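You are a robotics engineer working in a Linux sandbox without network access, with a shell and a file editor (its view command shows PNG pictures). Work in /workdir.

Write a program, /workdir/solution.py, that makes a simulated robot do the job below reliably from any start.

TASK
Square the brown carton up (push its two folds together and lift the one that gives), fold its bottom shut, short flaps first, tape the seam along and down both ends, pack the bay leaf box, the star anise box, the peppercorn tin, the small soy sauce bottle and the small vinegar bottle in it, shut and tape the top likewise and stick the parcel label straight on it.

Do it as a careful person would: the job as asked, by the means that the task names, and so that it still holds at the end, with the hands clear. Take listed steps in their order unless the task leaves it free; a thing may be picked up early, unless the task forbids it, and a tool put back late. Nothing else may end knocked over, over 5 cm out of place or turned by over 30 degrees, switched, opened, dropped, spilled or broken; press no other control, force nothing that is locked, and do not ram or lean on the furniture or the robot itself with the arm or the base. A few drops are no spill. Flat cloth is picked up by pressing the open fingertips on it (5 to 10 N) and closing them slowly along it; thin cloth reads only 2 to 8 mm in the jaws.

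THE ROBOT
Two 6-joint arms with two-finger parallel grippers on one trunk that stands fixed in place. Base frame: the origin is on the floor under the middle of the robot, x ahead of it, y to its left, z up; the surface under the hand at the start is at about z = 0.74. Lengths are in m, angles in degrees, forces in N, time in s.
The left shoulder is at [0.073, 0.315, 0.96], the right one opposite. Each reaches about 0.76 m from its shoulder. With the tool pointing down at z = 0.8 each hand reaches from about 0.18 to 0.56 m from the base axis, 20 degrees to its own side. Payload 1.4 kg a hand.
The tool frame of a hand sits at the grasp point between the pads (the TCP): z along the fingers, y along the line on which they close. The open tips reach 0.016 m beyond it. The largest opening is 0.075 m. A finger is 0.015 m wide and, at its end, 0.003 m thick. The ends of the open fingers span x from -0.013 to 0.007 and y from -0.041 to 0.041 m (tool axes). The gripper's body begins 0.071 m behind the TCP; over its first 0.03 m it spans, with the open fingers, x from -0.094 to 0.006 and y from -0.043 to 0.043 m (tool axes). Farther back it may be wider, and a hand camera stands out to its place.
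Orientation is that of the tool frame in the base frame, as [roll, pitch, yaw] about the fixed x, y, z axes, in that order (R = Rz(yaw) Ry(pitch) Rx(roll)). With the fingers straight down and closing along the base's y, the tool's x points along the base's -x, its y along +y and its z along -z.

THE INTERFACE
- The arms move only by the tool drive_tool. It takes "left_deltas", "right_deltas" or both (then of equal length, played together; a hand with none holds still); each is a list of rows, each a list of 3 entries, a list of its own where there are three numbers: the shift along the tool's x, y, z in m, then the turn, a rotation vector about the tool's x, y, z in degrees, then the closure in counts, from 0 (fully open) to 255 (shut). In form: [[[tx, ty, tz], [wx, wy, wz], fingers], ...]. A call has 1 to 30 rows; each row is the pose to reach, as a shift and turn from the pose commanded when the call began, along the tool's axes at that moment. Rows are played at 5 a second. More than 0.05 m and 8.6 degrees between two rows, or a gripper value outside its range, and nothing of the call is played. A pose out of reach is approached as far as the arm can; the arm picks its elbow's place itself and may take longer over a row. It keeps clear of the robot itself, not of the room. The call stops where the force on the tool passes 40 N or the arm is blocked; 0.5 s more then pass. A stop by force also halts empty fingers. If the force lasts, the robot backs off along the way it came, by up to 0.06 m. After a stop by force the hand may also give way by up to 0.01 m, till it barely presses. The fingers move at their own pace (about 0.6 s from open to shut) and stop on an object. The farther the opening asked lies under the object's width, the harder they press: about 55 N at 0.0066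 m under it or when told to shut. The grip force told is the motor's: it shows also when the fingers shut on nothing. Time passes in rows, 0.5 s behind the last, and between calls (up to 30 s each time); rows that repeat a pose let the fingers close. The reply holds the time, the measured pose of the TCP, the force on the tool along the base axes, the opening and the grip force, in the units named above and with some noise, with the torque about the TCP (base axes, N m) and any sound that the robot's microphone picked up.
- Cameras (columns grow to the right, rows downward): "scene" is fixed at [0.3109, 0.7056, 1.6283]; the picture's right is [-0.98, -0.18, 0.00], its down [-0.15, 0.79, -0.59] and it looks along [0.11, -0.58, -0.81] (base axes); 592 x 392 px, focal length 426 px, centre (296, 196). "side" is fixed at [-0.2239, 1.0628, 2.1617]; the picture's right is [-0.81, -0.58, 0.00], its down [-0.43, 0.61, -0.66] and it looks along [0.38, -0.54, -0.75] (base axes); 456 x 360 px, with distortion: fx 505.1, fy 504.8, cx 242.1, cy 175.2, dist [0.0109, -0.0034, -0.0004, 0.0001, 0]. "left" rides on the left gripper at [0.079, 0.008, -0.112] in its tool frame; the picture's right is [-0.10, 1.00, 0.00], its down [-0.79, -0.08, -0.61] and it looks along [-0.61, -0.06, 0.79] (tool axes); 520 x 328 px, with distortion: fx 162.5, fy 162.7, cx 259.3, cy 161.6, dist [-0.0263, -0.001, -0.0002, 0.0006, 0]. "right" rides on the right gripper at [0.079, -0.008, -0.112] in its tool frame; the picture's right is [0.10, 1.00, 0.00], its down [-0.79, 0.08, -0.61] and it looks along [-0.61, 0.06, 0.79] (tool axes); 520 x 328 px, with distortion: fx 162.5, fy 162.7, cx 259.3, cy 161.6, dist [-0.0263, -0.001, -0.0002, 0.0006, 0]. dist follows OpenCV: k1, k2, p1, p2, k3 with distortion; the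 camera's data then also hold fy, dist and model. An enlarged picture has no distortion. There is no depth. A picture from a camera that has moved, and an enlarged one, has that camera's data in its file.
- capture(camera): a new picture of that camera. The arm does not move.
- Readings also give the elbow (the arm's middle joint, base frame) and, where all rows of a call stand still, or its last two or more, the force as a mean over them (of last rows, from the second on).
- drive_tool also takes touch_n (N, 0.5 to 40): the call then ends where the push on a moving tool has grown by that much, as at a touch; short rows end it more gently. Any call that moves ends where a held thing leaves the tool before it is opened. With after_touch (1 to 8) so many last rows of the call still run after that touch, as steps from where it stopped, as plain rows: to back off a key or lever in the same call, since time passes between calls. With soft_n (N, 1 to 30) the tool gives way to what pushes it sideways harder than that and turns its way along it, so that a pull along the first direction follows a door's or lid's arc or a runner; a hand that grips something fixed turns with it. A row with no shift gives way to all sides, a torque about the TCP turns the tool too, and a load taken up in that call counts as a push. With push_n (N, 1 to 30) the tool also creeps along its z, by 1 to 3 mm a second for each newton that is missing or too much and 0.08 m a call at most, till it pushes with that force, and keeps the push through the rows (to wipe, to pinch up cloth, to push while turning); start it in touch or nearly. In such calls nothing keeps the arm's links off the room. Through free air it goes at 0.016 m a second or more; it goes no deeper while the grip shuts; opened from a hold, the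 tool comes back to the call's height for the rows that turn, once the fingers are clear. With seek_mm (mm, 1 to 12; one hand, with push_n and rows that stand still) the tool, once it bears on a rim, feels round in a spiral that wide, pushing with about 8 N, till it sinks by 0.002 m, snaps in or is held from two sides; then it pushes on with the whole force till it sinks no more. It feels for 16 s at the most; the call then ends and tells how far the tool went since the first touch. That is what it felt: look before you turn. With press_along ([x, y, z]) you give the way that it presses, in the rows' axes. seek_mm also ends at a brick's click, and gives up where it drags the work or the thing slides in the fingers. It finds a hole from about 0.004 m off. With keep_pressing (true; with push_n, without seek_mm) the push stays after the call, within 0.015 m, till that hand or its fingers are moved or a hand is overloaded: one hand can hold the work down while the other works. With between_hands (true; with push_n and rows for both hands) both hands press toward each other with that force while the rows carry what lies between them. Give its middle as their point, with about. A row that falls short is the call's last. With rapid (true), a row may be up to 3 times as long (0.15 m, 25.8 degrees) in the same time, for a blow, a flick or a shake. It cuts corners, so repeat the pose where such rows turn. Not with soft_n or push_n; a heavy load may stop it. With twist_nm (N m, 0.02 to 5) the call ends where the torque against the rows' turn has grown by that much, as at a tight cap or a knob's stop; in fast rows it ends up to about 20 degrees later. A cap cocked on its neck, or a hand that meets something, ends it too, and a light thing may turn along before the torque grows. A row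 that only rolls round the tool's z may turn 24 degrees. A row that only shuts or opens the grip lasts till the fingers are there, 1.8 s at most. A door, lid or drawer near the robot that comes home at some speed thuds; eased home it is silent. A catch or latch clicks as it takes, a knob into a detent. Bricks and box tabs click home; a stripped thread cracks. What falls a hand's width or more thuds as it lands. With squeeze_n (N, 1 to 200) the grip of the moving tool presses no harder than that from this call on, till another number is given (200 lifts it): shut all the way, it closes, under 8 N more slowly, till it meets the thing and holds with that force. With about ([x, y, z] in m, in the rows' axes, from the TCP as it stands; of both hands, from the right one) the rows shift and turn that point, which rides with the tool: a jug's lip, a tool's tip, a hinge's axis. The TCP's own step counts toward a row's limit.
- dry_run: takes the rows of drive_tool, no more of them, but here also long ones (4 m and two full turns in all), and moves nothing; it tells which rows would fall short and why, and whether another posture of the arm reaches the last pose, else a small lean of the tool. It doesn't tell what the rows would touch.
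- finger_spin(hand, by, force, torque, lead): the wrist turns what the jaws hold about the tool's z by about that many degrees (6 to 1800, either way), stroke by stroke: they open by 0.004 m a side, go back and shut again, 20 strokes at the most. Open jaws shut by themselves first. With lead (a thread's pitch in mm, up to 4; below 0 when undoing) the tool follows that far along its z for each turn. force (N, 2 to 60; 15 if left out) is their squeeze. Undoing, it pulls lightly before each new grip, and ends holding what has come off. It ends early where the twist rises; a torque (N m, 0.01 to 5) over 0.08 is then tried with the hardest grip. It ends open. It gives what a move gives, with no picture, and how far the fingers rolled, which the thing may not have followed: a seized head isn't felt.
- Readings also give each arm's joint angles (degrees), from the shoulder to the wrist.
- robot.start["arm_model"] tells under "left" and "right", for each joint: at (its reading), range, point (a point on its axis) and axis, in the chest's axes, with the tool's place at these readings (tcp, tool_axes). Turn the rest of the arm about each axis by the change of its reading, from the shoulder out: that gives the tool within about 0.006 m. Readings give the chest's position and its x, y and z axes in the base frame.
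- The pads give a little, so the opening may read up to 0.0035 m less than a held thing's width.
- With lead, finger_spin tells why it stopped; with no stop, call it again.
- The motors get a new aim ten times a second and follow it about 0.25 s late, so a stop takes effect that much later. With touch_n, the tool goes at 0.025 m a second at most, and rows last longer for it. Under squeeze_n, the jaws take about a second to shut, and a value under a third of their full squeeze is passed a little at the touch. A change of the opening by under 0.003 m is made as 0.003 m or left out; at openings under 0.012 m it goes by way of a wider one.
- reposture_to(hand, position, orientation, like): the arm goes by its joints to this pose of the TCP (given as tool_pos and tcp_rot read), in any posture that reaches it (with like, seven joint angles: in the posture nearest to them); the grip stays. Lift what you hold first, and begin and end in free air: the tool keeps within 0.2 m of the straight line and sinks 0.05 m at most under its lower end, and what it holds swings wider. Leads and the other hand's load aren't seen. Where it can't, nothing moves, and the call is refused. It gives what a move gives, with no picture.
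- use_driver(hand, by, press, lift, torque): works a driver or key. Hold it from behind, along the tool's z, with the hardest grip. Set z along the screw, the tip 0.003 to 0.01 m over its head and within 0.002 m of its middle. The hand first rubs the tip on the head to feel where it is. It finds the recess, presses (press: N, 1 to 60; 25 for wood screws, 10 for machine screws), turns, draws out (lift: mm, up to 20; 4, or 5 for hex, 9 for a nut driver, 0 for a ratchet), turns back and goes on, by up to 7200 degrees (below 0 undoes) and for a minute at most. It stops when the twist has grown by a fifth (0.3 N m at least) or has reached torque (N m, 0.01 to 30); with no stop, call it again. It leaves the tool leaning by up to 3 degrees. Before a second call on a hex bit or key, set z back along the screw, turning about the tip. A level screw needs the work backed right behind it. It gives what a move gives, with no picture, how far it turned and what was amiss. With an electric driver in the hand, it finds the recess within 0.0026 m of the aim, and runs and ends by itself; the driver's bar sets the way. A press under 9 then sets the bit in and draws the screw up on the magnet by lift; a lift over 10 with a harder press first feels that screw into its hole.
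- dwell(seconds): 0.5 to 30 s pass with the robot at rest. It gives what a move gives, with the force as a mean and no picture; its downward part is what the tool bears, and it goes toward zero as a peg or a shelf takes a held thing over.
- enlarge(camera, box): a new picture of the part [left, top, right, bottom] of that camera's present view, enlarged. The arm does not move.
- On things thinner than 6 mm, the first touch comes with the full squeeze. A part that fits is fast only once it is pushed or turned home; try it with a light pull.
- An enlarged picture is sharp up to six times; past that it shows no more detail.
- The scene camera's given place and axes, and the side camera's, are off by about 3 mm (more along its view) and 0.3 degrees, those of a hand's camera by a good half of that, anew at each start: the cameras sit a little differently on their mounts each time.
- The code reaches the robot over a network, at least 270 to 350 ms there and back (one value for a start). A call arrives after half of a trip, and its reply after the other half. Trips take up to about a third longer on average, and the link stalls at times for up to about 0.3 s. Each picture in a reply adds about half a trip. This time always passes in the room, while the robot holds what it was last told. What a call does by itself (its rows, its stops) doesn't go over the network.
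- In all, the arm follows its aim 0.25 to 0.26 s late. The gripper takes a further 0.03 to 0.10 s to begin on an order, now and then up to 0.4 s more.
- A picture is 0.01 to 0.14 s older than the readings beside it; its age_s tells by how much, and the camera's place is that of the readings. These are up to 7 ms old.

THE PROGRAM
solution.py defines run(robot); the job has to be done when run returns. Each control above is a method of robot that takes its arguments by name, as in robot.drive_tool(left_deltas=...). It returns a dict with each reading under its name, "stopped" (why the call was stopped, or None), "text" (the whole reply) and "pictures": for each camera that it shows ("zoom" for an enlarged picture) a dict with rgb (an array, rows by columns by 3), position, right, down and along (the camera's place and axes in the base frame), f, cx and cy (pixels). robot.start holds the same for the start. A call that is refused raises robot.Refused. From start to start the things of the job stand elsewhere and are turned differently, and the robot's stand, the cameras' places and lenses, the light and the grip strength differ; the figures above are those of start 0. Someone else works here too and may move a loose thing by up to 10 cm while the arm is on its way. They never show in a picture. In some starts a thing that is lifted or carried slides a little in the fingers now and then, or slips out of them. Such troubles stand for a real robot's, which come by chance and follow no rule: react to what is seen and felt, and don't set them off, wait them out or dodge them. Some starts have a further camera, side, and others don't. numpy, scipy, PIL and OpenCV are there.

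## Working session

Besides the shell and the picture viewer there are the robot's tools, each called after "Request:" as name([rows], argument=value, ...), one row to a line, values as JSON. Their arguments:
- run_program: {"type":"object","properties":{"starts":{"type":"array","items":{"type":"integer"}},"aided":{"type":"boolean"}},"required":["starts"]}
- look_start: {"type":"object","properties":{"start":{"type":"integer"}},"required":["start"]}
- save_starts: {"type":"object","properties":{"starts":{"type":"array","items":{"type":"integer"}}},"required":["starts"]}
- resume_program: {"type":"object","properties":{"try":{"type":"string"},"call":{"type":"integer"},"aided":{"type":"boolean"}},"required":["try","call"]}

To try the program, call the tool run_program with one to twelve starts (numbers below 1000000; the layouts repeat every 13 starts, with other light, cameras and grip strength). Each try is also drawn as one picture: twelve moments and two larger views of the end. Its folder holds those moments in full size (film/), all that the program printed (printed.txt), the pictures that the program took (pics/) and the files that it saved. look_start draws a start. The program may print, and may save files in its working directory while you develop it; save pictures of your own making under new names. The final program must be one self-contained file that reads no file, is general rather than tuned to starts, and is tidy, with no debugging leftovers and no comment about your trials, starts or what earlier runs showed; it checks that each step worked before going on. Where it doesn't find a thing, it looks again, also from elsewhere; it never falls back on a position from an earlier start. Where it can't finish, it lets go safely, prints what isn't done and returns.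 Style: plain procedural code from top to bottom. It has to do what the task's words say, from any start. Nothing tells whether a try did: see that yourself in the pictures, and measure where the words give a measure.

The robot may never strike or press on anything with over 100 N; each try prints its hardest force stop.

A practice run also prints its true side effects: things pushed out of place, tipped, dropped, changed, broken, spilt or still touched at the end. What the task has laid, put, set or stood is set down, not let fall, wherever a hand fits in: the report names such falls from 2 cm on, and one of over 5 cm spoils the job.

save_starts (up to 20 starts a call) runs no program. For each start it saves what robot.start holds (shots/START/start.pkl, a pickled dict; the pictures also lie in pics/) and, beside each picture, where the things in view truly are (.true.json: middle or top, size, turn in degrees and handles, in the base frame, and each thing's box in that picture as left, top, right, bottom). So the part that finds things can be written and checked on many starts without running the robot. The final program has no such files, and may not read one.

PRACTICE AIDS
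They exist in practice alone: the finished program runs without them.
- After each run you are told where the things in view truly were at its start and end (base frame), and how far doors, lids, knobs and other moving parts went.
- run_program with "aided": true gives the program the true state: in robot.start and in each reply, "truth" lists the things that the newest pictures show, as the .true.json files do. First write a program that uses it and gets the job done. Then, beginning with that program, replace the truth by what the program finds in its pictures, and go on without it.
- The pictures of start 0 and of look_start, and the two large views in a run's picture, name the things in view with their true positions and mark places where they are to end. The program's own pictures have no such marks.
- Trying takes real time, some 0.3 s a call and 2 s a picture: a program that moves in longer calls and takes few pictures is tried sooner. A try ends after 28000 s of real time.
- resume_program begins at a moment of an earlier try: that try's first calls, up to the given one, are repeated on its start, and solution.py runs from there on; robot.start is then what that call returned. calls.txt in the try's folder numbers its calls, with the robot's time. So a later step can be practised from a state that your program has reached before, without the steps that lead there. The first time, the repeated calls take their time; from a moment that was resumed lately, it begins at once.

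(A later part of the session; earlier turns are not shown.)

```bash
cd /workdir && ls new && wc -l new/*.py && cat mk.py
```

```text
a_base.py
b_arm.py
c_move.py
d_see.py
e_things.py
f_shapes.py
g_room.py
g_sight.py
h_gun.py
i_open.py
j_flaps.py
k_tape.py
l_turn.py
m_pack.py
n_label.py
z_run.py
   125 new/a_base.py
   179 new/b_arm.py
   233 new/c_move.py
   220 new/d_see.py
   249 new/e_things.py
    64 new/f_shapes.py
   152 new/g_room.py
   122 new/g_sight.py
   111 new/h_gun.py
   244 new/i_open.py
   191 new/j_flaps.py
   202 new/k_tape.py
   154 new/l_turn.py
   209 new/m_pack.py
   196 new/n_label.py
    75 new/z_run.py
  2726 total
#!/usr/bin/env python3
"""mk.py [-r try ckpt] [-l last] [-q] [extra files]  |  mk.py final"""
import sys,glob,re,py_compile
a=sys.argv[1:]; resume=None; last=99; chatty=True; extra=[]
final=a==['final']
while a and not final:
    x=a.pop(0)
    if x=='-r': resume=(glob.glob('/workdir/runs/'+a.pop(0)+'*')[0].split('/')[-1],int(a.pop(0)))
    elif x=='-l': last=int(a.pop(0))
    elif x=='-q': chatty=False
    else: extra.append(x)
src=''.join(open(f).read() for f in sorted(glob.glob('/workdir/new/[a-y]_*.py'))); run=open('/workdir/new/z_run.py').read()
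if final: out=''.join(l for l in (src+run).splitlines(True) if '#dbg' not in l)
else: out=src+f'RESUME={resume!r}; LAST={last}; CHATTY={chatty}\n'+open('/workdir/dev/dev.py').read()+run+''.join(open(f).read() for f in extra)
open('/workdir/solution.py','w').write(out); py_compile.compile('/workdir/solution.py',doraise=True)
if resume:
    t=re.search(rf'CHECK {resume[1]} .* t=([\d.]+)',open(f'/workdir/runs/{resume[0]}/log.txt').read()).group(1)
    print(resume[0],[l.strip() for l in open(f'/workdir/runs/{resume[0]}/calls.txt') if abs(float(l.split()[1])-float(t))<0.11])
```

```bash
cd /workdir && ./mk.py final && cp solution.py final_v3_pre.py && cat new/z_run.py new/l_turn.py new/n_label.py
```

```text
# ---------------------------------------------------------------- the job

STEPS = [
    ("look at the table", survey),
    ("lay the tape gun ready", park_gun),
    ("square the carton up", square_up),
    ("stand the carton on its top flaps", stand_on_flaps),
    ("fold its bottom flaps", lambda: fold_flaps(ON_FLAPS)),
    ("tape its bottom", tape_seam),
    ("turn it over", turn_over),
    ("pack the goods", pack),
    ("fold its top flaps", lambda: fold_flaps(ON_BOTTOM)),
    ("tape its top", tape_seam),
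    ("move it off the tape gun's place", shift_carton),
    ("lay the label on it", put_label),
    ("press the label on", press_label),
    ("put the tape gun back", return_gun),
]


def note_loss(hand):
    """Where a hand has lost what it held, that is to be sought below it; what has fallen into the open carton is packed."""
    held = S["held"][hand]
    if held and abs(width(hand) - held["width"]) > 0.006:
        empty(hand)
        T = here(hand) @ inv(held["grip"])
        inside = held["name"] in GOODS and (np.abs(apply(inv(S["things"]["carton"]), T[:3, 3]))[:2] < HALF[:2]).all()
        if not inside:
            S["things"][held["name"]] = placed(*T[:2, 3], held["place"][2, 3], yaw_of(T))


def let_go():
    """Ends all pushing, takes the hands out of the work and puts back what they still hold."""
    wait(1)
    for hand in HANDS:
        note_loss(hand)
    for hand in sorted(HANDS, key=lambda hand: S["held"][hand] is not None):
        with contextlib.suppress(Trouble, S["robot"].Refused):
            go(hand, here(hand))
            if not S["held"][hand]:
                empty(hand)
                jaws(hand, min(width(hand) + 0.012, WIDE))
            if apart(here(hand), rest_pose(hand))[0] > 0.03:
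                play({hand: way_out(hand, told(hand), room())})
            if S["held"][hand]:
                (lay_gun if hand == "right" else stand_good)(S["held"][hand]["place"])
            rest(hand)


def attempt(what, step):
    """Tries a step a few times, each time from how things are found to be; tells whether it was done."""
    for tries in range(6):
        try:
            if tries and S.get("upper"):
                find_carton()
            step()
            return True
        except (Trouble, S["robot"].Refused) as trouble:
            print(f"Could not {what}: {trouble}.")
            if failed(trouble, tries): return False  #dbg
            if "edges" in S:
                let_go()
    return False


def run(robot):
    begin(robot)
    for n, (what, step) in enumerate(STEPS):
        if skip(n):  #dbg
            continue  #dbg
        if not attempt(what, step):
            print("Not done: " + "; ".join(what for what, _ in STEPS[n:]) + ".")
            return
        checkpoint(n)  #dbg
    print("The carton is packed, taped and labelled." if S["askew"] < 8 else "Not done: the label is on, but not straight.")
# ---------------------------------------------------------------- turning the carton over

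PIVOT, HEEL = np.array([0.0, 0.078, HALF[2] - 0.018]), np.array([0.0, 0.003 - HALF[1], -ON_FLAPS])
WAIST, REACH = PIVOT * [1, 0.2, 1], np.linalg.norm(PIVOT - HEEL)
ON_END = pose([0, 0, END - ON_FLAPS], rot(X, 90))
END_GRIPS = np.array([flap_grip(*option) for option in long_flap_grips(("far", "near"), range(-40, 41, 10), 0.02)])


def nips(hand):
    """Tool poses, in a level frame on the axis that the carton swings about, with a corner of the lower pad on a long wall and the other finger above it."""
    s, poses, corners, own = SIDE[hand], [], [], hand_balls(WIDE)
    swept = [block(pose(NONE, rot(X, angle)) @ pose(-PIVOT), [-ON_SIDE, -END, -ON_FLAPS], [ON_SIDE, END, TOP]) for angle in range(0, 91, 15)]
    for skew, tilt, roll in itertools.product((-45, -30, -15, 15, 30, 45), (50, 60, 70), (-105, -90, -75, 75, 90, 105)):
        R = leaning(90 + 90 * s + skew, tilt, roll)
        corner = TIP + [-0.01 * s * np.sign(R[0, 0]), -WIDE / 2 * np.sign(R[2, 1]), 0]
        T = tip_at(s * ON_SIDE * X, R, corner)
        if WIDE * abs(R[2, 1]) > 0.056 and abs(R[0, 0]) > 0.24 and (gaps(apply(T, own[:, :3]), swept) - own[:, 3])[own[:, 2] < -0.03].min() > 0.011:
            poses.append(T)
            corners.append(corner)
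    return np.array(poses), np.array(corners)


def swing(B, then):
    """The way of that level frame, for a carton that stands at B and is to lie on its end where it would stand at then."""
    first, heel = B @ pose(PIVOT), apply(then @ ON_END, HEEL) * (X + Y) + TABLE * UP
    arc = [pose(heel + REACH * (cos(a) * UP - sin(a) * then[:3, 1]), then[:3, :3]) for a in np.linspace(0, math.degrees(math.acos((PIVOT[1] + END - 0.004) / REACH)), 7)]
    top = moved(first, (TABLE + REACH + 0.012 - first[2, 3]) * UP)
    return [first] + line(first, top, 0.02) + line(top, moved(arc[0], 0.012 * UP), 0.03, 8.0) + arc[1:]


def upturned(B):
    return B @ pose(NONE, rot(X, 180))


def tumble(B, W, n):
    """Poses of the carton, just clear of the table, from lying on an end, or standing elsewhere, to standing at W."""
    corners = np.array(list(itertools.product([0], [-END, END], [-ON_BOTTOM, ON_FLAPS])))
    path = []
    for s in np.linspace(0, 1, n):
        R = rot(UP, s * wrap(yaw_of(W) - yaw_of(B))) @ B[:3, :3] @ rot(X, 90 * s * (B[2, 2] < 0.5))
        path.append(pose([*(B[:2, 3] + s * (W[:2, 3] - B[:2, 3])), TABLE + 0.015 - (corners @ R[2]).min()], R))
    return path


def end_grip(B, W, there):
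    """The room, the hand, the number of its grip and the landing for standing the carton up from its end."""
    flaws = 2 * np.abs(END_GRIPS[:, 1, 3]) - 0.2 * np.abs(END_GRIPS[:, 2, 2])
    return best_tipping(B, room_for(B, END_GRIPS, room("carton")), W, there, flaws, lambda T, k: np.array(tumble(B, T, 13)) @ END_GRIPS[k])


def nip_options(F):
    """For each hand the nips that it has room for on the carton, in the level frame F: their poses, their corners and that room."""
    blocks, options = room("carton"), {}
    for hand in HANDS:
        poses, corners = nips(hand)
        score = np.min([ease(hand, F @ pose(shift) @ poses, blocks, (), WIDE) for shift in (0.035 * SIDE[hand] * X, NONE, 0.1 * UP)], 0)
        options[hand] = [v[score > min(0.5, score.max() - 0.1)] for v in (poses, corners, score)]
    return options


def nip_scores(options, way):
    blocks = room("carton")
    return {hand: np.min([first] + [ease(hand, T @ poses, blocks, (), WIDE) for T in way[::-3][:4] + [way[-1] @ pose(0.035 * SIDE[hand] * X)]], 0)
            for hand, (poses, _, first) in options.items()}


def carry(spot, goal, way_of):
    """Nips the standing carton between two pads beside a spot, takes it along way_of(where it stands, the place that goal chooses) and returns that place."""
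    for _ in range(4):
        B = S["things"]["carton"]
        options = nip_options(B @ pose(spot))
        then = goal(B, options)
        grips = {hand: [v[score.argmax()] for v in options[hand][:2]] for hand, score in nip_scores(options, way_of(B, then)).items()}
        log("  nip room", [score.max().round(2) for score in nip_scores(options, way_of(B, then)).values()])  #dbg
        for hand, (T, _) in grips.items():
            travel(hand, B @ pose(spot + 0.035 * SIDE[hand] * X + 0.01 * UP) @ T, room(), WIDE)
        if find_carton():
            break
    way = way_of(S["things"]["carton"], then)

    def nip(F, force, off=0.0):
        out = {hand: SIDE[hand] * F[:3, 0] for hand in HANDS}
        misses = servo({hand: effort(moved(F @ T, off * out[hand]), -force * out[hand], np.cross(F[:3, :3] @ T[:3, :3] @ corner, -force * out[hand]),
                                     out[hand] * (force > 0), corner) for hand, (T, corner) in grips.items()}, 0.012)
        if max(np.abs(m).max() for m in misses.values()) > 0.012: log("  nip", mm(F[:3, 3]), force, *[mm(m @ F[:3, :3]) for m in misses.values()])  #dbg
        return np.mean([miss[2] for miss in misses.values()])

    for force, off in ((0, 0.02), (0, 0.01), (0, 0.006), (3, 0), (8, 0)):
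        nip(way[0], force, off)
    raised = 0.0
    for F in way[1:]:
        high = nip(moved(F, raised * UP), 8)
        if high > 0.016:  # the carton holds the hands up, and bearing down on it would kick it away
            raised += high - 0.008
            S["trim"] = {hand: trim * (X + Y) for hand, trim in S["trim"].items()}
    for force, off in ((3, 0), (0, 0.01), (0, 0.035)):
        nip(moved(way[-1], raised * UP), force, off)
    return then


def end_place(B, options, W, there):
    """Where the carton that stands at B is best laid on its end."""
    def further(then):
        score, _, _, landing = end_grip(upturned(then @ ON_END), W, there)
        fuss = np.add(apart(B, then), apart(then, landing)) @ [0.25, 0.0008]
        return min(*[score.max() for score in nip_scores(options, swing(B, then)).values()], score, 0.75) - fuss

    needs, places = [(hand, inv(B) @ swing(B, B)[-1] @ options[hand][0], WIDE, None) for hand in HANDS], []
    for hand, score in zip(HANDS, there.max(0)):
        ends = backed(upturned(ON_END) @ END_GRIPS[score > min(0.7, score.max() - 0.05)][::3], 0.06)
        places.append(best_place([(hand, ends, 0.045, None)] + needs, ON_FLAPS, np.arange(30, 131, 10), further, 0.025))
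    log("  end place", round(max(place[1] for place in places), 2))  #dbg
    return max(places, key=lambda place: place[1])[0]


def lay_on_end(W, there):
    """Lifts the carton so that it swings between the two pads, and lowers it onto its right end; it may go on over onto its bottom."""
    then = carry(PIVOT, lambda B, options: end_place(B, options, W, there), swing)
    S["things"]["carton"] = then
    expect(upturned(then @ ON_END), OPEN, SHUT)
    S["other_ways"].append((moved(then, (ON_BOTTOM - ON_FLAPS) * UP), OPEN, SHUT))
    find_carton()
    if S["upper"] == SHUT:
        raise Trouble("the carton has not swung onto its end")


def stand_from_end(W, there):
    """Pinches a long flap of the carton and stands it on its bottom where both hands reach it."""
    _, hand, k, landing = end_grip(S["things"]["carton"], W, there)
    log("  end grip", hand, round(_, 2), mm(END_GRIPS[k, :3, 3]), END_GRIPS[k, :3, 2], mm(landing[:2, 3]), round(yaw_of(landing)))  #dbg
    rest(OTHER[hand])
    pinch({hand: END_GRIPS[k]}, 55)
    way = tumble(S["things"]["carton"], landing, 25)
    expect(landing, OPEN, SHUT)
    play({hand: [T @ END_GRIPS[k] for T in way]})
    go(hand, moved(landing @ END_GRIPS[k], -0.003 * UP), step=0.004)
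    let_flaps_go([hand], 0.03)
    find_carton()
    log("  stood", truth_line("stood"))  #dbg
    if not stands():
        raise Trouble("the carton has fallen back")


def turn_over():
    W, there = landings(ON_BOTTOM, END_GRIPS)
    if S["upper"] == SHUT:
        lay_on_end(W, there)
    if "landed" not in S:
        stand_from_end(W, there)
        S["landed"] = True
    slide_to(packing_place())
    let_flaps_go(HANDS, 0.03)


# ---------------------------------------------------------------- the label

LABEL_BALLS = np.array([[x, y, -0.02 - y / 3, 0.02] for x in (-0.025, 0.025) for y in (-0.03, 0, 0.03)])
DABS = np.array([tip_at(NONE, leaning(way, tilt, roll)) for way in (0, 90, 180, 270) for tilt in (10, 20, 30) for roll in ((90, -90) if way % 180 else (0, 180))])
LOWERING = [(0.085, 0.05), (0.06, 0.044), (0.04, 0.031), (0.025, 0.023), (0.012, 0.018), (0.004, 0.012), (0, 0.006), (0, 0)]
PRESSES = np.array([tip_at(0.03 * Y, leaning(way, tilt, roll)) for way in range(0, 360, 45) for tilt in (22, 38) for roll in range(0, 360, 90)])


def label_spot(turn):
    """The label's place in the carton's frame: in the middle of the near flap, along the seam."""
    return placed(-0.034, 0, TOP, turn)


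def label_grip(skew, flip, tilt):
    """The tool's pose, in the label's frame, for pinching its free end."""
    return tip_at([0.025 * sin(skew), -0.045 - 0.004 * sin(skew) ** 2, 0], leaning(90 + skew, 90 - tilt, 90 * flip))


def label_options():
    """Ways to pinch the label on its feeder and to lay it, as (skew, flip, tilt, turn), with the room for each pinch."""
    options = np.array(list(itertools.product(range(-90, 91, 15), (1, -1), (8, 16, 24, 32, 40), (0, 180))))
    T = S["things"]["label"] @ np.array([label_grip(*option[:3]) for option in options])
    return options, np.min([ease("right", one, room("label"), (), 0.03) for one in (T, backed(T, 0.05), moved(T, 0.06 * UP))], 0)


def laying(option, height=0.0, ahead=0.0):
    """The tool's pose over the carton; a pinch that is both skewed and tilted turns the label in the jaws, which is made up for."""
    skew, flip, tilt, turn = option
    twist = math.degrees(0.3 * (1 - cos(tilt)) * sin(2 * skew))
    return label_spot(turn) @ placed(0, ahead, height + 0.011, -twist) @ label_grip(skew, flip, 20)


def leaving(T):
    """The tool's way off the end of the label."""
    return [moved(T, up * UP - out * unit(T[:3, 2] * (X + Y))) for out, up in ((0.028, 0), (0.04, 0.04))]


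def laying_ways(options):
    """The tool's poses, in the carton's frame, for laying the label, for coming to it and for leaving it."""
    ways = np.array([[laying(option), laying(option, *LOWERING[0]), *leaving(laying(option))] for option in options])
    return ways.swapaxes(0, 1)


def holding(B, option):
    """The left hand's pose, in the carton's frame, for holding the label down while the right hand lets it go, and the room it has."""
    poses = label_spot(option[3]) @ PRESSES
    score = press_room(B, poses, room("carton"), np.vstack([outline("right", B @ T[0]) for T in laying_ways([option])]))
    return poses[score.argmax()], score.max()


def dab_room(L):
    """The room that each hand has for each way of dabbing all over a label at L."""
    corners = [L @ pose([x, y, z]) @ DABS for x in (-0.026, 0.026) for y in (-0.05, 0.05) for z in (0, 0.05)]
    return np.array([np.min([ease(hand, T, room("carton")) for T in corners], 0) for hand in HANDS])


def label_flaws(options):
    return np.abs(options[:, 0]) / 500 + np.maximum(options[:, 2] - 20, 0) / 100


def sliding(B, then):
    return [B @ pose(WAIST)] + line(B @ pose(WAIST), then @ pose(WAIST), 0.02, 5.0)


def labelling_place(B, nip_choice):
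    """A place off the gun's home where the right hand can lay the label on the carton."""
    options, score = label_options()
    score = np.minimum(score, 0.7) - label_flaws(options)
    options = np.unique(options[score > score.max() - 0.1] * [1, 1, 0, 1], axis=0)
    ways = laying_ways(options)
    needs = [("right", T, 0.012, None) for T in ways]
    needs += [(hand, pose(WAIST + 0.035 * SIDE[hand] * X) @ nip_choice[hand][0], WIDE, None) for hand in HANDS]

    def further(then):
        laid = np.min([ease("right", then @ T, room("carton"), (), 0.012) for T in ways], 0)
        laid = max(min(laid[k], holding(then, options[k])[1]) for k in np.argsort(-laid)[:3])
        tighter = [score.max() for hand, score in nip_scores(nip_choice, sliding(B, then)).items() if score.max() < nip_choice[hand][2].max() - 0.03]
        return min(*tighter, dab_room(then @ label_spot(0)).max(), laid, 0.75) - np.dot(apart(B, then), [0.25, 0.0008])

    return best_place(needs, ON_BOTTOM, np.arange(0, 141, 10), further, 0.025, avoid=[block(S["gun's home"], [-0.19, -0.08, -0.03], [0.16, 0.07, 0.1])])[0]


def shift_carton():
    then = S["things"]["carton"] = carry(WAIST, labelling_place, sliding)
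    rest(*HANDS)
    find_carton()
    log("  shifted", truth_line("shifted"))  #dbg
    if not close(S["things"]["carton"], then, 0.03, 15):
        raise Trouble("the carton has not come along")


def label_on(T, least, hands=HANDS):
    """The label's pose if the half away from its free end lies flat near the pose T and shows that clearly, else None."""
    found, score = find(glance(T[:3, 3], 0.12, hands), HALF_LABEL_PROBES, T[2, 3], T[:2, 3] - 0.04, T[:2, 3] + 0.04, yaw_of(T) + np.arange(-24, 25, 6), 0.008)
    log("  label on", mm((inv(T) @ found)[:2, 3]), round(yaw_of(inv(T) @ found), 1), round(score, 2), true_miss("label", found))  #dbg
    return found if score > least and close(found, T, 0.045, 30) else None


def label_option():
    """The best way to pinch the label and to lay it on the carton where that stands."""
    B, (options, score) = S["things"]["carton"], label_options()
    for T in laying_ways(options):
        score = np.minimum(score, ease("right", B @ T, room("carton"), (), 0.012))
    few = np.argsort(label_flaws(options) - np.minimum(score, 0.7))[:12]
    options, score = options[few], np.minimum(score[few], [holding(B, option)[1] for option in options[few]])
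    k = (np.minimum(score, 0.7) - label_flaws(options)).argmax()
    log("  label grip", options[k], score[k].round(2))  #dbg
    return options[k]


def take_label():
    """Pinches the label's free end and peels it off the feeder; returns how it is pinched."""
    S["things"].setdefault("label", S["things"]["feeder"])
    for _ in range(5):
        option = label_option()
        grip = label_grip(*option[:3])
        travel("right", backed(S["things"]["label"] @ grip, 0.055), room(), 0.03)
        stayed = look_again("label", ["right"])
        L = S["things"]["feeder"] = S["things"]["label"]
        if not stayed:
            continue
        go("right", backed(L @ grip, 0.035), step=0.012)
        settle("right", backed(L @ grip, 0.035), 3)
        go("right", told("right") @ pose([0, 0, 0.035]), step=0.01)
        settle("right", L @ grip, 3)
        jaws("right", 0.0, squeeze_n=40)
        go("right", *[moved(told("right"), up * UP - back * L[:3, 1]) for up, back in ((0.02, 0.008), (0.09, 0.02))], step=0.008)
        S["load"]["right"] = carried(inv(grip), LABEL_BALLS)
        travel("right", S["things"]["carton"] @ laying(option, *LOWERING[0]), room("label"))
        if label_on(L, 0.6) is None:
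            S["things"].pop("label")
            return option
        S["load"]["right"] = None
    raise Trouble("the label could not be taken")


def lower_label(option):
    """Lowers the label on its spot, drawing it back so that it cannot buckle; one that lies askew is raised a little and lowered anew."""
    if not find_carton(()):
        travel("right", S["things"]["carton"] @ laying(option, *LOWERING[0]), room())
    S["label spot"], aimed = label_spot(option[3]), S["things"]["carton"]
    for tries in range(3):
        for stop in LOWERING[4:2:-1] + LOWERING[3:] if tries else LOWERING:
            servo({"right": effort(aimed @ laying(option, *stop))})
        shot("laid", "scene", radius=0.14)  #dbg
        if tries:
            with contextlib.suppress(Trouble):
                find_carton(())
        wanted = S["things"]["carton"] @ S["label spot"]
        lies = label_on(wanted, 0.75, ())  # the right hand's camera sees its raised end at too flat an angle
        if lies is None or close(lies, wanted, 0.018, 5):
            break
        aimed = blend(aimed, wanted @ inv(lies) @ aimed, 0.7)


def release_label(option):
    """The left hand holds the label down while the right one lets it go."""
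    B, S["load"]["right"] = S["things"]["carton"], None
    press_down(B @ holding(B, option)[0], 9)
    jaws("right", 0.012)
    go("right", *leaving(told("right")), step=0.006)
    shot("let go", "left")  #dbg
    go("left", here("left"), moved(here("left"), 0.05 * UP), step=0.015)


def put_label():
    if "label spot" not in S:
        option = take_label()
        lower_label(option)
        release_label(option)


def press_label():
    """Presses the label on with the fingertips, from its middle outward; rubbing would drag the carton."""
    L = S["things"]["carton"] @ S["label spot"]
    score = dab_room(L)
    h, k = np.unravel_index(score.argmax(), score.shape)
    hand, dab = HANDS[h], DABS[k]
    log("  dab", hand, k, score[h, k].round(2))  #dbg
    rest(OTHER[hand])
    travel(hand, L @ pose(0.045 * UP) @ dab, room(), 0.0)
    for x in (0, 0.026, -0.026):
        for y in (0, 0.016, 0.033, 0.049, -0.016, -0.033, -0.049):
            over, down = L @ pose([x, y, 0.01]) @ dab, L @ pose([x, y, 0]) @ dab
            servo({hand: effort(over)}, 0.02)
            play({hand: [moved(T, S["trim"][hand]) for T in [down] + [pushing(hand, down, -7 * UP)] * 3 + [over]]})
    go(hand, moved(told(hand), 0.04 * UP))
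    rest(hand)
    find_carton()
    lies = label_on(S["things"]["carton"] @ S["label spot"], 0.4)
    shot("labelled", "scene", radius=0.14)  #dbg
    if lies is None:
        raise Trouble("the label does not lie flat on the carton")
    S["askew"] = apart(lies, S["things"]["carton"] @ S["label spot"])[1]
```

```bash
cd /workdir && cat dev/dev.py && cat tmp/fake.py && cat tmp/t21.py
```

```text
# ---------------------------------------------------------------- development only
import resource, pickle, copy, os, sys, time, traceback
np.set_printoptions(precision=3, suppress=True, linewidth=220)
LOG = open("log.txt", "w"); SHOTS = []; D = dict(truth={}, fresh={}, shift=np.zeros(3), n=0, kept=[])
def mm(v): return np.round(np.asarray(v) * 1000).astype(int) if np.ndim(v) else round(v * 1000)
def log(*a):
    print(" ".join(" ".join(str(x) for x in a).split()).replace("[ ", "["), file=LOG, flush=True)
def said(): return " ".join(l for l in S["reply"]["text"].split("\n") if not l.startswith(("left", "right", "chest", "time")))
def after_call(paths):
    s = re.sub(r"stops so far: \d+(, the hardest at \d+ N)? ?", "", said())
    if s and s not in ("heard: rip",) and "roll_to" not in [f.name for f in traceback.extract_stack()]: log("   said", S["reply"]["time_s"], s[:200])
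    if "out of reach" in S["reply"]["text"]:
        log("   REACH", [l[:420] for l in S["reply"]["text"].split("\n") if "reach" in l], [(inverse(READ[h], S["sent"][h]).round(), inverse(READ[h], read_pose(h)).round()) for h in paths])
    D["rips"] = D.get("rips", 0) + s.count("rip")
def note(reply):
    D["fresh"] = {t["name"]: t for t in reply.get("truth") or []}; D["truth"].update(D["fresh"]); D["recent"] = {**D.get("recent", {}), **D["fresh"]}
def after_look(reply, picture): note(reply)
def aided(): return bool(D["truth"])
TRUE_NAMES = {"gun": "red tape gun", "label": "parcel label", "carton": "brown carton"}
def true_miss(name, T):
    t = D["truth"].get(TRUE_NAMES.get(name, name))
    if not t: return ""
    e = T[:2, 3] - t["centre"][:2]
    if name == "carton" and not S["upper"]: D["shift"] = np.r_[e, 0]
    return f"miss {mm(e)} {wrap(yaw_of(T) - t['yaw'] - 90 * (name == 'carton')):.0f}"
def keep(tag, im):
    im = cv2.resize(np.ascontiguousarray(im[..., ::-1]), (520, 344), interpolation=cv2.INTER_AREA)
    cv2.putText(im, tag, (4, 16), cv2.FONT_HERSHEY_SIMPLEX, 0.55, (0, 255, 255), 2); SHOTS.append(im)
    k = (len(SHOTS) - 1) // 9 * 9; ims = SHOTS[k:k + 9]; n = 3 if len(ims) > 4 else 2
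    ims = ims + [np.zeros_like(im)] * (-len(ims) % n)
    cv2.imwrite(f"m{k//9}.jpg", np.vstack([np.hstack(ims[i:i + n]) for i in range(0, len(ims), n)]), [1, 88])
def shot(tag, camera=None, place=None, radius=0.2):
    camera = camera or list(S["whole"])[-1]
    camera = camera if camera in HANDS or camera in S["whole"] else "scene"
    place = S["things"]["carton"][:3, 3] + 0.03 * UP if place is None else place
    picture = look(camera, place, radius); keep(tag, picture["rgb"]); return picture
def peek(camera="scene"): note(S["robot"].capture(camera=camera))
def true_carton():
    """The carton's pose from the truth, shifted into the program's own frame; its way up is what the program believes."""
    B, f = S["things"]["carton"], D["recent"]
    t = f.get("brown carton inside")
    if abs(B[2, 2]) > 0.9 and not t and "brown carton" in f:
        t = f["brown carton"]; yaw, mine = t["yaw"] + 90, yaw_of(B)
        xy = min((np.array(t["centre"][:2]) + s * 0.0768 * rot(UP, yaw)[:2, 0] for s in (1, -1)), key=lambda p: np.linalg.norm(p - B[:2, 3]))
    elif abs(B[2, 2]) > 0.9 and t:
        xy, yaw = np.array(t["top"][:2]), t["yaw"] + 90; mine = yaw_of(B)
    elif abs(B[2, 1]) > 0.9 and "brown carton" in f:
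        t = f["brown carton"]; yaw, mine = t["yaw"], yaw_of(B)
        xy = min((np.array(t["centre"][:2]) + s * 0.0768 * rot(UP, yaw)[:2, 0] for s in (1, -1)), key=lambda p: np.linalg.norm(p - B[:2, 3]))
    elif abs(B[2, 0]) > 0.9 and "brown carton" in f:
        t = f["brown carton"]; xy, yaw = np.array(t["centre"][:2]), t["yaw"] + 90; mine = math.degrees(math.atan2(-B[1, 2], -B[0, 2]))
    else: return None
    return pose([*(xy + D["shift"][:2]), B[2, 3]], rot(UP, wrap(yaw - mine, 180)) @ B[:3, :3])
def truth_line(tag=None, camera=None):
    if tag and not aided(): shot(tag, camera)
    if not (aided() and (CHATTY or tag)): return ""
    D["recent"] = {}
    shot(tag, camera) if tag else peek()
    f = D["recent"]; t = f.get("brown carton inside") or f.get("brown carton"); s = ""
    if t: s = f"c={mm(np.array((t.get('top') or t['centre'])) + D['shift'])} y={t['yaw'] + 90:.0f} t={f.get('brown carton', {}).get('tilt', '')} "
    for n in ("left", "right", "back"):
        if f"brown carton {n} wall" in f: s += f"{n[0]}w={f[f'brown carton {n} wall']['now']:.0f} "; break
    for end in ("bottom", "top"):
        s += end[0].upper() + ":" + ",".join(f"{n[0]}{f[k]['now']:.0f}" for n in ("left", "right", "front", "back") for k in [f"brown carton {n} {end} flap"] if k in f) + " "
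    return s
def record(tag, pictures):
    D["n"] += 1
    pickle.dump(dict(tag=tag, pictures=[{k: v for k, v in p.items() if k != "colours"} for p in pictures], truth=D["recent"], shift=D["shift"], true=true_carton() if aided() and S["upper"] else None, all=D["truth"],
                     S={k: S.get(k) for k in ("things", "upper", "lower", "edges", "wood")}), open(f"rec{D['n']:02d}.pkl", "wb"))
def skip(n):
    if n == 0 and RESUME:
        robot = S["robot"]; state, arm, read, d = pickle.load(open(f"/workdir/runs/{RESUME[0]}/ck{RESUME[1]}.pkl", "rb"))
        S.update(state, robot=robot); ARM.update(arm); READ.update(read); D.update(d, n=0)
    if n == 0 and not RESUME: note(S["robot"].start)
    return bool(RESUME) and n <= RESUME[1] or n > LAST
def checkpoint(n):
    wait(0.5); log(f"CHECK {n} {STEPS[n][0]} t={S['reply']['time_s']} cpu={time.process_time():.0f} {time.strftime('%H:%M')} {resource.getrusage(0).ru_maxrss >> 10}MB")
    pickle.dump(({k: v for k, v in S.items() if k not in ("robot", "last seen in")}, ARM, READ, D), open(f"ck{n}.pkl", "wb"))
def failed(trouble, tries):
    log("FAILED", trouble, traceback.format_exc().split("\n")[-12:-2:2])
    log("  last:", [l[:260] for l in S["reply"]["text"].split("\n") if "reach" in l or "stop" in l or "joint" in l])
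    if "carton" in S["things"]:
        for camera in S["whole"]: shot("failed", camera, radius=0.3)
    return tries >= GIVE_UP
GIVE_UP = 4
_load_arms = load_arms
def load_arms(start):
    if RESUME:
        state, arm, read, d = pickle.load(open(f"/workdir/runs/{RESUME[0]}/ck{RESUME[1]}.pkl", "rb")); ARM.update(arm); READ.update(read)
    else: _load_arms(start)
def true_roller(look=True):
    if look and not (aided() and CHATTY): return ""
    if look: D["recent"] = {}; peek(list(S["whole"])[-1])
    t = D["recent"].get("red tape gun"); B = true_carton()
    if not t or B is None: return ""
    G = here("right") @ inv(WORKING); c = np.array(t["centre"]); d = np.array(t["handles"][0]) - c
    R = Rot.align_vectors([unit(d), G[:3, 2]], [unit([-0.094, -0.017, 0]), [0, 0, 1]], [100, 1])[0].as_matrix()
    return f"true {mm(apply(inv(B), c + D['shift'] + R @ ROLLER))} box {mm(apply(inv(S['things']['carton']), B[:3, 3])[:2])}"

def carton_seen(pictures, B, fits):
    before = S["things"]["carton"]; T = true_carton() if aided() else None; best = max(fits, key=lambda f: f[2])
    miss = "" if T is None else f"miss {mm(B[:2, 3] - T[:2, 3])} {rotvec(B[:3, :3] @ T[:3, :3].T)[2]:.0f}"
    log("  carton", mm(B[:2, 3]), "moved", mm(B[:2, 3] - before[:2, 3]), round(apart(before, B)[1]), f"sh={best[1]:.0f}" * bool(abs(best[1]) > 2), *D.pop("fits"), miss, "" if best[2] > 0.13 else "UNCLEAR", "" if best is fits[0] else "OTHER WAY")
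    if best[2] < 0.17 or best is not fits[0] or T is not None and apart(B, T)[0] > 0.008: record(traceback.extract_stack()[-3].name, pictures)
_glance = glance
def glance(*a, **k):
    D["recent"] = {}
    return _glance(*a, **k)
def search_seen(name, pictures, T, score):
    t = D["truth"].get(TRUE_NAMES.get(name, name))
    if "feeder" in S["things"] and (score < 0.5 or t and np.linalg.norm(T[:2, 3] - t["centre"][:2] - D["shift"][:2]) > 0.01): record(name, pictures)
_open_cameras = open_cameras
def open_cameras():
    _open_cameras()
    if aided() and round(S["robot"].start["left_tool_pos"][0] * 1e4) % 2 and "side" in S["whole"]:
        del S["whole"]["side"], S["stands"]["side"]; log("  NO SIDE")
"""Kinematic run of the whole program: fake.py [-v] layouts..."""
import sys,traceback
exec(open('/workdir/tmp/nl.py').read())
exec(open('/workdir/new/z_run.py').read())
EDGES=pickle.load(open('/workdir/tmp/edges.pkl','rb'))
FROM,UPTO=next((map(int,a.split(':')) for a in sys.argv if ':' in a),(0,99)); os.makedirs('/workdir/tmp/fk',exist_ok=True); sys.stdout.reconfigure(line_buffering=True)
V='-v' in sys.argv; LOG=[]; D={'recent':{}}
def failed(*a): return True
def log(*a):
    s=" ".join(" ".join(str(x) for x in a).split()).replace("[ ","[")
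    if V or s.startswith(('  staging','folds','place','parking','stand-up','nip room','end grip','take','staging','label grip','dab','travel','carry','over','end place')): LOG.append(s)
truth_line=said=true_roller=true_miss=lambda *a,**k:''
record_gun=record=shot=keep=after_call=carton_seen=after_look=lambda *a,**k:None
pushing=lambda hand,T,*a:T
glance=lambda *a,**k:[]
tape_shows=lambda *a:np.zeros(3); gun_droop=lambda:0.0
solve_flaws=lambda *a:1
def fit_carton(p,w,t,before,u,l): return before,0.0,0.3
def search(name,*a,**k): return S['things'][name],True
def label_on(T,least,h=0): return None if least==0.6 else T
def goods_inside(*a): return True
def break_fold(ground,height,force):
    together({"left":[beside_fold("left",0.116,0.002)],"right":[beside_fold("right",-0.255,0.011)]},0.008); return "open",here('left'),here('right')
_roll=roll_to
def roll_to(y,z,slope,way,force):
    rim=END+ROLLER_RADIUS
    if way[2]<0 and y>rim: y,z=rim,z-0.01
    if way[1]>0 and z>TOP+0.012: y+=0.015
    return _roll(y,z,slope,way,force)
class Fake:
    Refused=KeyError
    def __init__(s,n):
        s.start=dict(pickle.load(open(f'/workdir/shots/{n}/start.pkl','rb')),pictures=0); s.r=dict(s.start,stopped=None,text='',time_s=0); s.calls=0; s.worst={}
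        s.T={h:pose(s.r[h+'_tool_pos'],Rot.from_euler('xyz',s.r[h+'_tcp_rot'],degrees=True).as_matrix()) for h in HANDS}
    def reposture_to(s,**k): return dict(s.r)
    def dwell(s,seconds): s.r['time_s']+=seconds+0.35; s.calls+=1; return dict(s.r)
    def drive_tool(s,**k):
        st=[f.name for f in traceback.extract_stack()]; who=[x for x in st if x not in ('drive_tool','play','go','together','servo','settle','jaws','<lambda>','keep_heights','nip')]; who='/'.join(who[-2:] if who[-1] in('travel','pinch','let_flaps_go') else who[-1:])
        P={}
        for h in HANDS:
            rows=k.get(h+'_deltas')
            if not rows: continue
            P[h]=np.array([s.T[h]@pose(r[0],Rot.from_rotvec(r[1],degrees=True).as_matrix()) for r in rows]); s.T[h]=P[h][-1]; n=len(rows)
            s.r[h+'_tool_pos']=s.T[h][:3,3]; s.r[h+'_tcp_rot']=Rot.from_matrix(s.T[h][:3,:3]).as_euler('xyz',degrees=True)
            w=WIDE*(1-rows[-1][2]/255)
            if 'squeeze_n' in k and w==0:
                f=sys._getframe()
                while f.f_code.co_name not in('take_gun','take_good','pinch','stand_up','take_label'): f=f.f_back
                w={'take_gun':0.0217,'take_label':0}.get(f.f_code.co_name,0.0028) if f.f_code.co_name!='take_good' else f.f_locals['wide']
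            elif w==0 and 'travel' not in st[-3:] or w==0 and S['load'][h] is not None: w=s.r[h+'_grip_width']
            s.r[h+'_grip_width']=w
        if 'edges' in S:
            but=['carton']*('travel' not in st)+['gun']*('take_gun' in st or 'lay_gun' in st)+['label']*('take_label' in st)
            f=sys._getframe()
            while f:
                if f.f_code.co_name in('take_good','put_good'): but.append(f.f_locals['name'])
                f=f.f_back
            if 'put_good' in st and 'entry' not in st: but+=list(GOODS) if S['upper'] and np.linalg.norm(s.T['left'][:2,3]-S['things']['carton'][:2,3])<0.12 else []
            bl=room(*but)[1:]
            for h,T in P.items():
                w=s.r[h+'_grip_width']; o=OTHER[h]
                for i in range(0,len(T),2) if o in P else [None]:
                    TT=T if i is None else T[i:i+1]; balls=outline(o,s.T[o] if i is None else P[o][i])
                    e=ease(h,TT,bl,balls,w,None,0.02,0.0); j=e.argmin()
                    if e[j]<s.worst.get(who,(0.3,))[0]: s.worst[who]=(round(float(e[j]),2),h,f'{j if i is None else i}/{len(T)}',why(h,TT[j],bl,balls,w).replace('  ',' '))
        s.r['time_s']+=0.2*n+0.85; s.calls+=1; return dict(s.r)
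def fake_survey(n):
    TH=lay_things(n); TH['feeder']=TH['label']; S['things'].update(TH); S.update(edges=EDGES[n],upper=None,lower=None,survey=(0,0),whole={})
    t=LAY[n].get('goods tray'); g=[TH[k] for k in GOODS if k in TH]
    S['things']['tray']=placed(*t['centre'][:2],0.752,t['yaw']) if t else placed(*np.mean([x[:2,3] for x in g],0),0.752,yaw_of(g[0]))
    for h in HANDS: travel(h,rest_pose(h),[block(pose(),[0.2,-1,0.6],[1.2,1,0.85])])
if __name__=='__main__':
  for n in [int(a) for a in sys.argv[1:] if a.isdigit()]:
    S.clear(); R=Fake(n); begin(R); print('== layout',n,[k for k in GOODS if k not in LAY[n]] or '')
    for i,(what,step) in enumerate(STEPS):
        if i<FROM: continue
        if i==FROM>0: st,R=pickle.load(open(f'/workdir/tmp/fk/{n}_{i}.pkl','rb')); S.update(st,robot=R,adrift={})
        if i>UPTO: break
        pickle.dump(({k:v for k,v in S.items() if k!='robot'},R),open(f'/workdir/tmp/fk/{n}_{i}.pkl','wb'))
        LOG.clear(); R.worst={}; t0,c0,p0=R.r['time_s'],R.calls,time.process_time()
        try: fake_survey(n) if i==0 else step()
        except Exception as e: print('  CRASH',i,repr(e),traceback.format_exc().split('\n')[-8:-2]); break
        finally:
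            import re
            low=[l for l in LOG if V or l.startswith(('staging','travel')) or any(float(x)<0.45 for x in re.findall(r'(?:score |end place |room \[(?:np.float\d+\()?|\), np.float\d+\(|grip \w+ |stand-up.* |dab \w+ \d+ |label grip .*\] )(-?\d\.\d+)',l))]
            if low or R.worst or V: print(f' {i} t={R.r["time_s"]-t0:.0f} n={R.calls-c0} cpu={time.process_time()-p0:.0f}',' | '.join(low))
            for k,v in R.worst.items(): print('     !',k,*v)
"""t21.py out batch start... : per run, the zoom pictures right after the bottom's taping and at the end"""
import sys,glob,cv2,numpy as np
rows=[]
def load(f,tag):
    im=cv2.imread(f); h,w=im.shape[:2]; c=int(h*0.6)
    im=im[int(h*.06):int(h*.94),max(0,w//2-c):w//2+c]
    im=cv2.resize(im,(330,250),interpolation=cv2.INTER_AREA).astype(np.float32)/255
    im=((im/np.percentile(im,99)).clip(0,1)**0.65*255).astype(np.uint8)
    hsv=cv2.cvtColor(im,cv2.COLOR_BGR2HSV); hsv[...,1]=np.clip(hsv[...,1]*1.3,0,255); im=cv2.cvtColor(hsv,cv2.COLOR_HSV2BGR)
    cv2.putText(im,tag,(4,16),0,0.5,(0,255,255),2); return im
for s in sys.argv[3:]:
    d=f'/workdir/runs/{sys.argv[2]}_start{s}/pics/'
    fs=sorted(glob.glob(d+'*.png'),key=lambda f:int(f.split('/')[-1].split('_')[0]))
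    ns=[int(f.split('/')[-1].split('_')[0]) for f in fs]
    gaps=[i for i in range(1,len(ns)) if 63<=ns[i]-ns[i-1]<=115]
    def zooms(g):
        return [f for f in fs[g:g+11] if 'zoom' in f]
    z=zooms(gaps[0]); allz=[f for f in fs if 'zoom' in f]
    pick=[z[2],z[3],z[5],zooms(gaps[-1])[5] if len(zooms(gaps[-1]))>5 else z[0],allz[-2],allz[-1]]
    rows.append(np.hstack([load(f,s+' '+f.split('/')[-1][:-9]) for f in pick]))
cv2.imwrite(f'/workdir/tmp/{sys.argv[1]}.jpg',np.vstack(rows),[1,90])
```

```bash
cd /workdir && nproc && (for l in 0 3 6 8; do (OMP_NUM_THREADS=1 timeout 540 python3 tmp/fake.py 6:13 $l > tmp/fake_$l.txt 2>&1 &) ; done; sleep 200; cat tmp/fake_0.txt tmp/fake_3.txt tmp/fake_6.txt tmp/fake_8.txt | cut -c1-260; pgrep -f fake.py | wc -l)
```

```text
2
== layout 0 
 7 t=277 n=154 cpu=5 staging room 0.85 | staging [382 400] | staging room 0.84 | staging [407 425] | staging room 1.0 | staging [407 -100]
     ! take_good 0.08 left 0/2 q=[ -2. 64. 65. 12. 124. 35.] room=35 block6:2@[ 3 26 14] block10:72@link13 block3:154@[ 85  0 -119]
== layout 3 
 7 t=255 n=138 cpu=5 staging room 0.85 | staging [413 325] | staging room 0.84 | staging [438 325]
     ! take_good 0.08 left 0/2 q=[-22. 61. 68. 11. 94.  5.] room=38 block6:2@[ 3 26 14] block7:20@[-57 34 -40] block11:75@link13
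 8 t=162 n=73 cpu=7 place [0.503 -0.097] 10 score 0.4 | place [0.465 -0.097] 40 score 0.32
== layout 6 
 7 t=247 n=138 cpu=4 staging room 1.0 | staging [432 475] | staging room 0.84 | staging [382 425]
     ! take_good 0.07 left 0/2 q=[ 1. 53. 83.  8. 108. 23.] room=53 block6:1@[ 3 26 14] block7:21@[-57 34 -40] block11:90@link13
== layout 8 
 6 t=106 n=55 cpu=6 end place 0.39
 7 t=267 n=142 cpu=5 staging room 0.85 | staging [401 325] | staging room 0.84 | staging [401 325]
     ! take_good 0.07 left 3/4 q=[-12. 55. 75. 54. 130. 97.] room=21 block6:1@[ 3 -38 14] block8:22@[-57 -46 -40] block7:77@[-28 -41 -8]
 8 t=162 n=72 cpu=8 place [0.49 -0.11] 10 score 0.33 | place [0.478 -0.135] 45 score 0.44
 11 t=40 n=21 cpu=1 
     ! take_label -0.01 right 3/4 q=[-33. 28. 124. 37. 41. -11.] room=39 block4:-0@[-28 -20 -8] block7:17@[-16 -22 -20] block9:28@[ 85  0 -119]
0
```

```bash
cd /workdir && ./mk.py -r 118_start1009 5 -l 7 && grep -n "CHECK\|FAILED\|nip " runs/118_start1009/log.txt | head -40
```

```text
118_start1009 ['366 784.1 s dwell']
13:CHECK 0 look at the table t=111.0 cpu=47 18:21 285MB
19:CHECK 1 lay the tape gun ready t=140.6 cpu=49 18:21 285MB
34:CHECK 2 square the carton up t=335.4 cpu=55 18:25 285MB
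41:CHECK 3 stand the carton on its top flaps t=380.4 cpu=60 18:26 285MB
62:CHECK 4 fold its bottom flaps t=575.3 cpu=71 18:32 285MB
120:CHECK 5 tape its bottom t=784.1 cpu=78 18:38 333MB
122:nip room [np.float64(0.81), np.float64(0.67)]
124:nip [426 78 958] 8 [-24 4 24] [38 12 13]
125:nip [444 94 944] 8 [-31 -4 22] [39 -2 22]
126:nip [461 108 928] 8 [-37 -13 29] [40 -10 31]
127:nip [461 108 928] 3 [-36 -12 28] [34 -11 30]
129:nip [461 108 928] 0 [-4 14 -36] [-2 2 -25]
130:nip [461 108 928] 0 [2 7 -16] [0 2 -11]
132:FAILED the carton has not swung onto its end ['Traceback (most recent call last):', ' step()', ' File "solution.py", line 2234, in turn_over', ' ~~~~~~~~~~^^^^^^^^^^', ' raise Trouble("the carton has not swung onto its end")']
136:nip room [np.float64(0.58), np.float64(0.77)]
138:nip [281 -39 898] 8 [-23 0 17] [16 5 7]
139:nip [281 -39 917] 8 [-24 0 4] [19 2 -2]
140:nip [281 -39 936] 8 [-40 -4 14] [33 7 0]
141:nip [281 -39 956] 8 [-43 -5 4] [33 1 2]
142:nip [281 -39 975] 8 [-41 -2 0] [33 -1 2]
143:nip [281 -39 995] 8 [-42 -1 -2] [34 -1 1]
144:nip [302 -23 995] 8 [-40 -1 2] [37 0 5]
145:nip [323 -7 995] 8 [-38 -3 -2] [38 3 5]
146:nip [343 9 995] 8 [-36 0 -6] [39 5 0]
147:nip [364 27 981] 8 [-34 0 -4] [42 4 -3]
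148:nip [385 44 977] 8 [-34 2 -2] [43 0 0]
149:nip [406 61 969] 8 [-33 1 -1] [46 2 -1]
150:nip [426 78 958] 8 [-34 2 -1] [46 0 0]
151:nip [444 94 944] 8 [-34 1 -1] [47 -3 0]
152:nip [461 108 928] 8 [-36 1 1] [50 0 1]
153:nip [461 108 928] 3 [-20 5 -7] [24 -11 -3]
154:nip [461 108 928] 0 [-10 5 -12] [8 -12 -8]
156:FAILED the carton has not swung onto its end ['Traceback (most recent call last):', ' step()', ' File "solution.py", line 2234, in turn_over', ' ~~~~~~~~~~^^^^^^^^^^', ' raise Trouble("the carton has not swung onto its end")']
```

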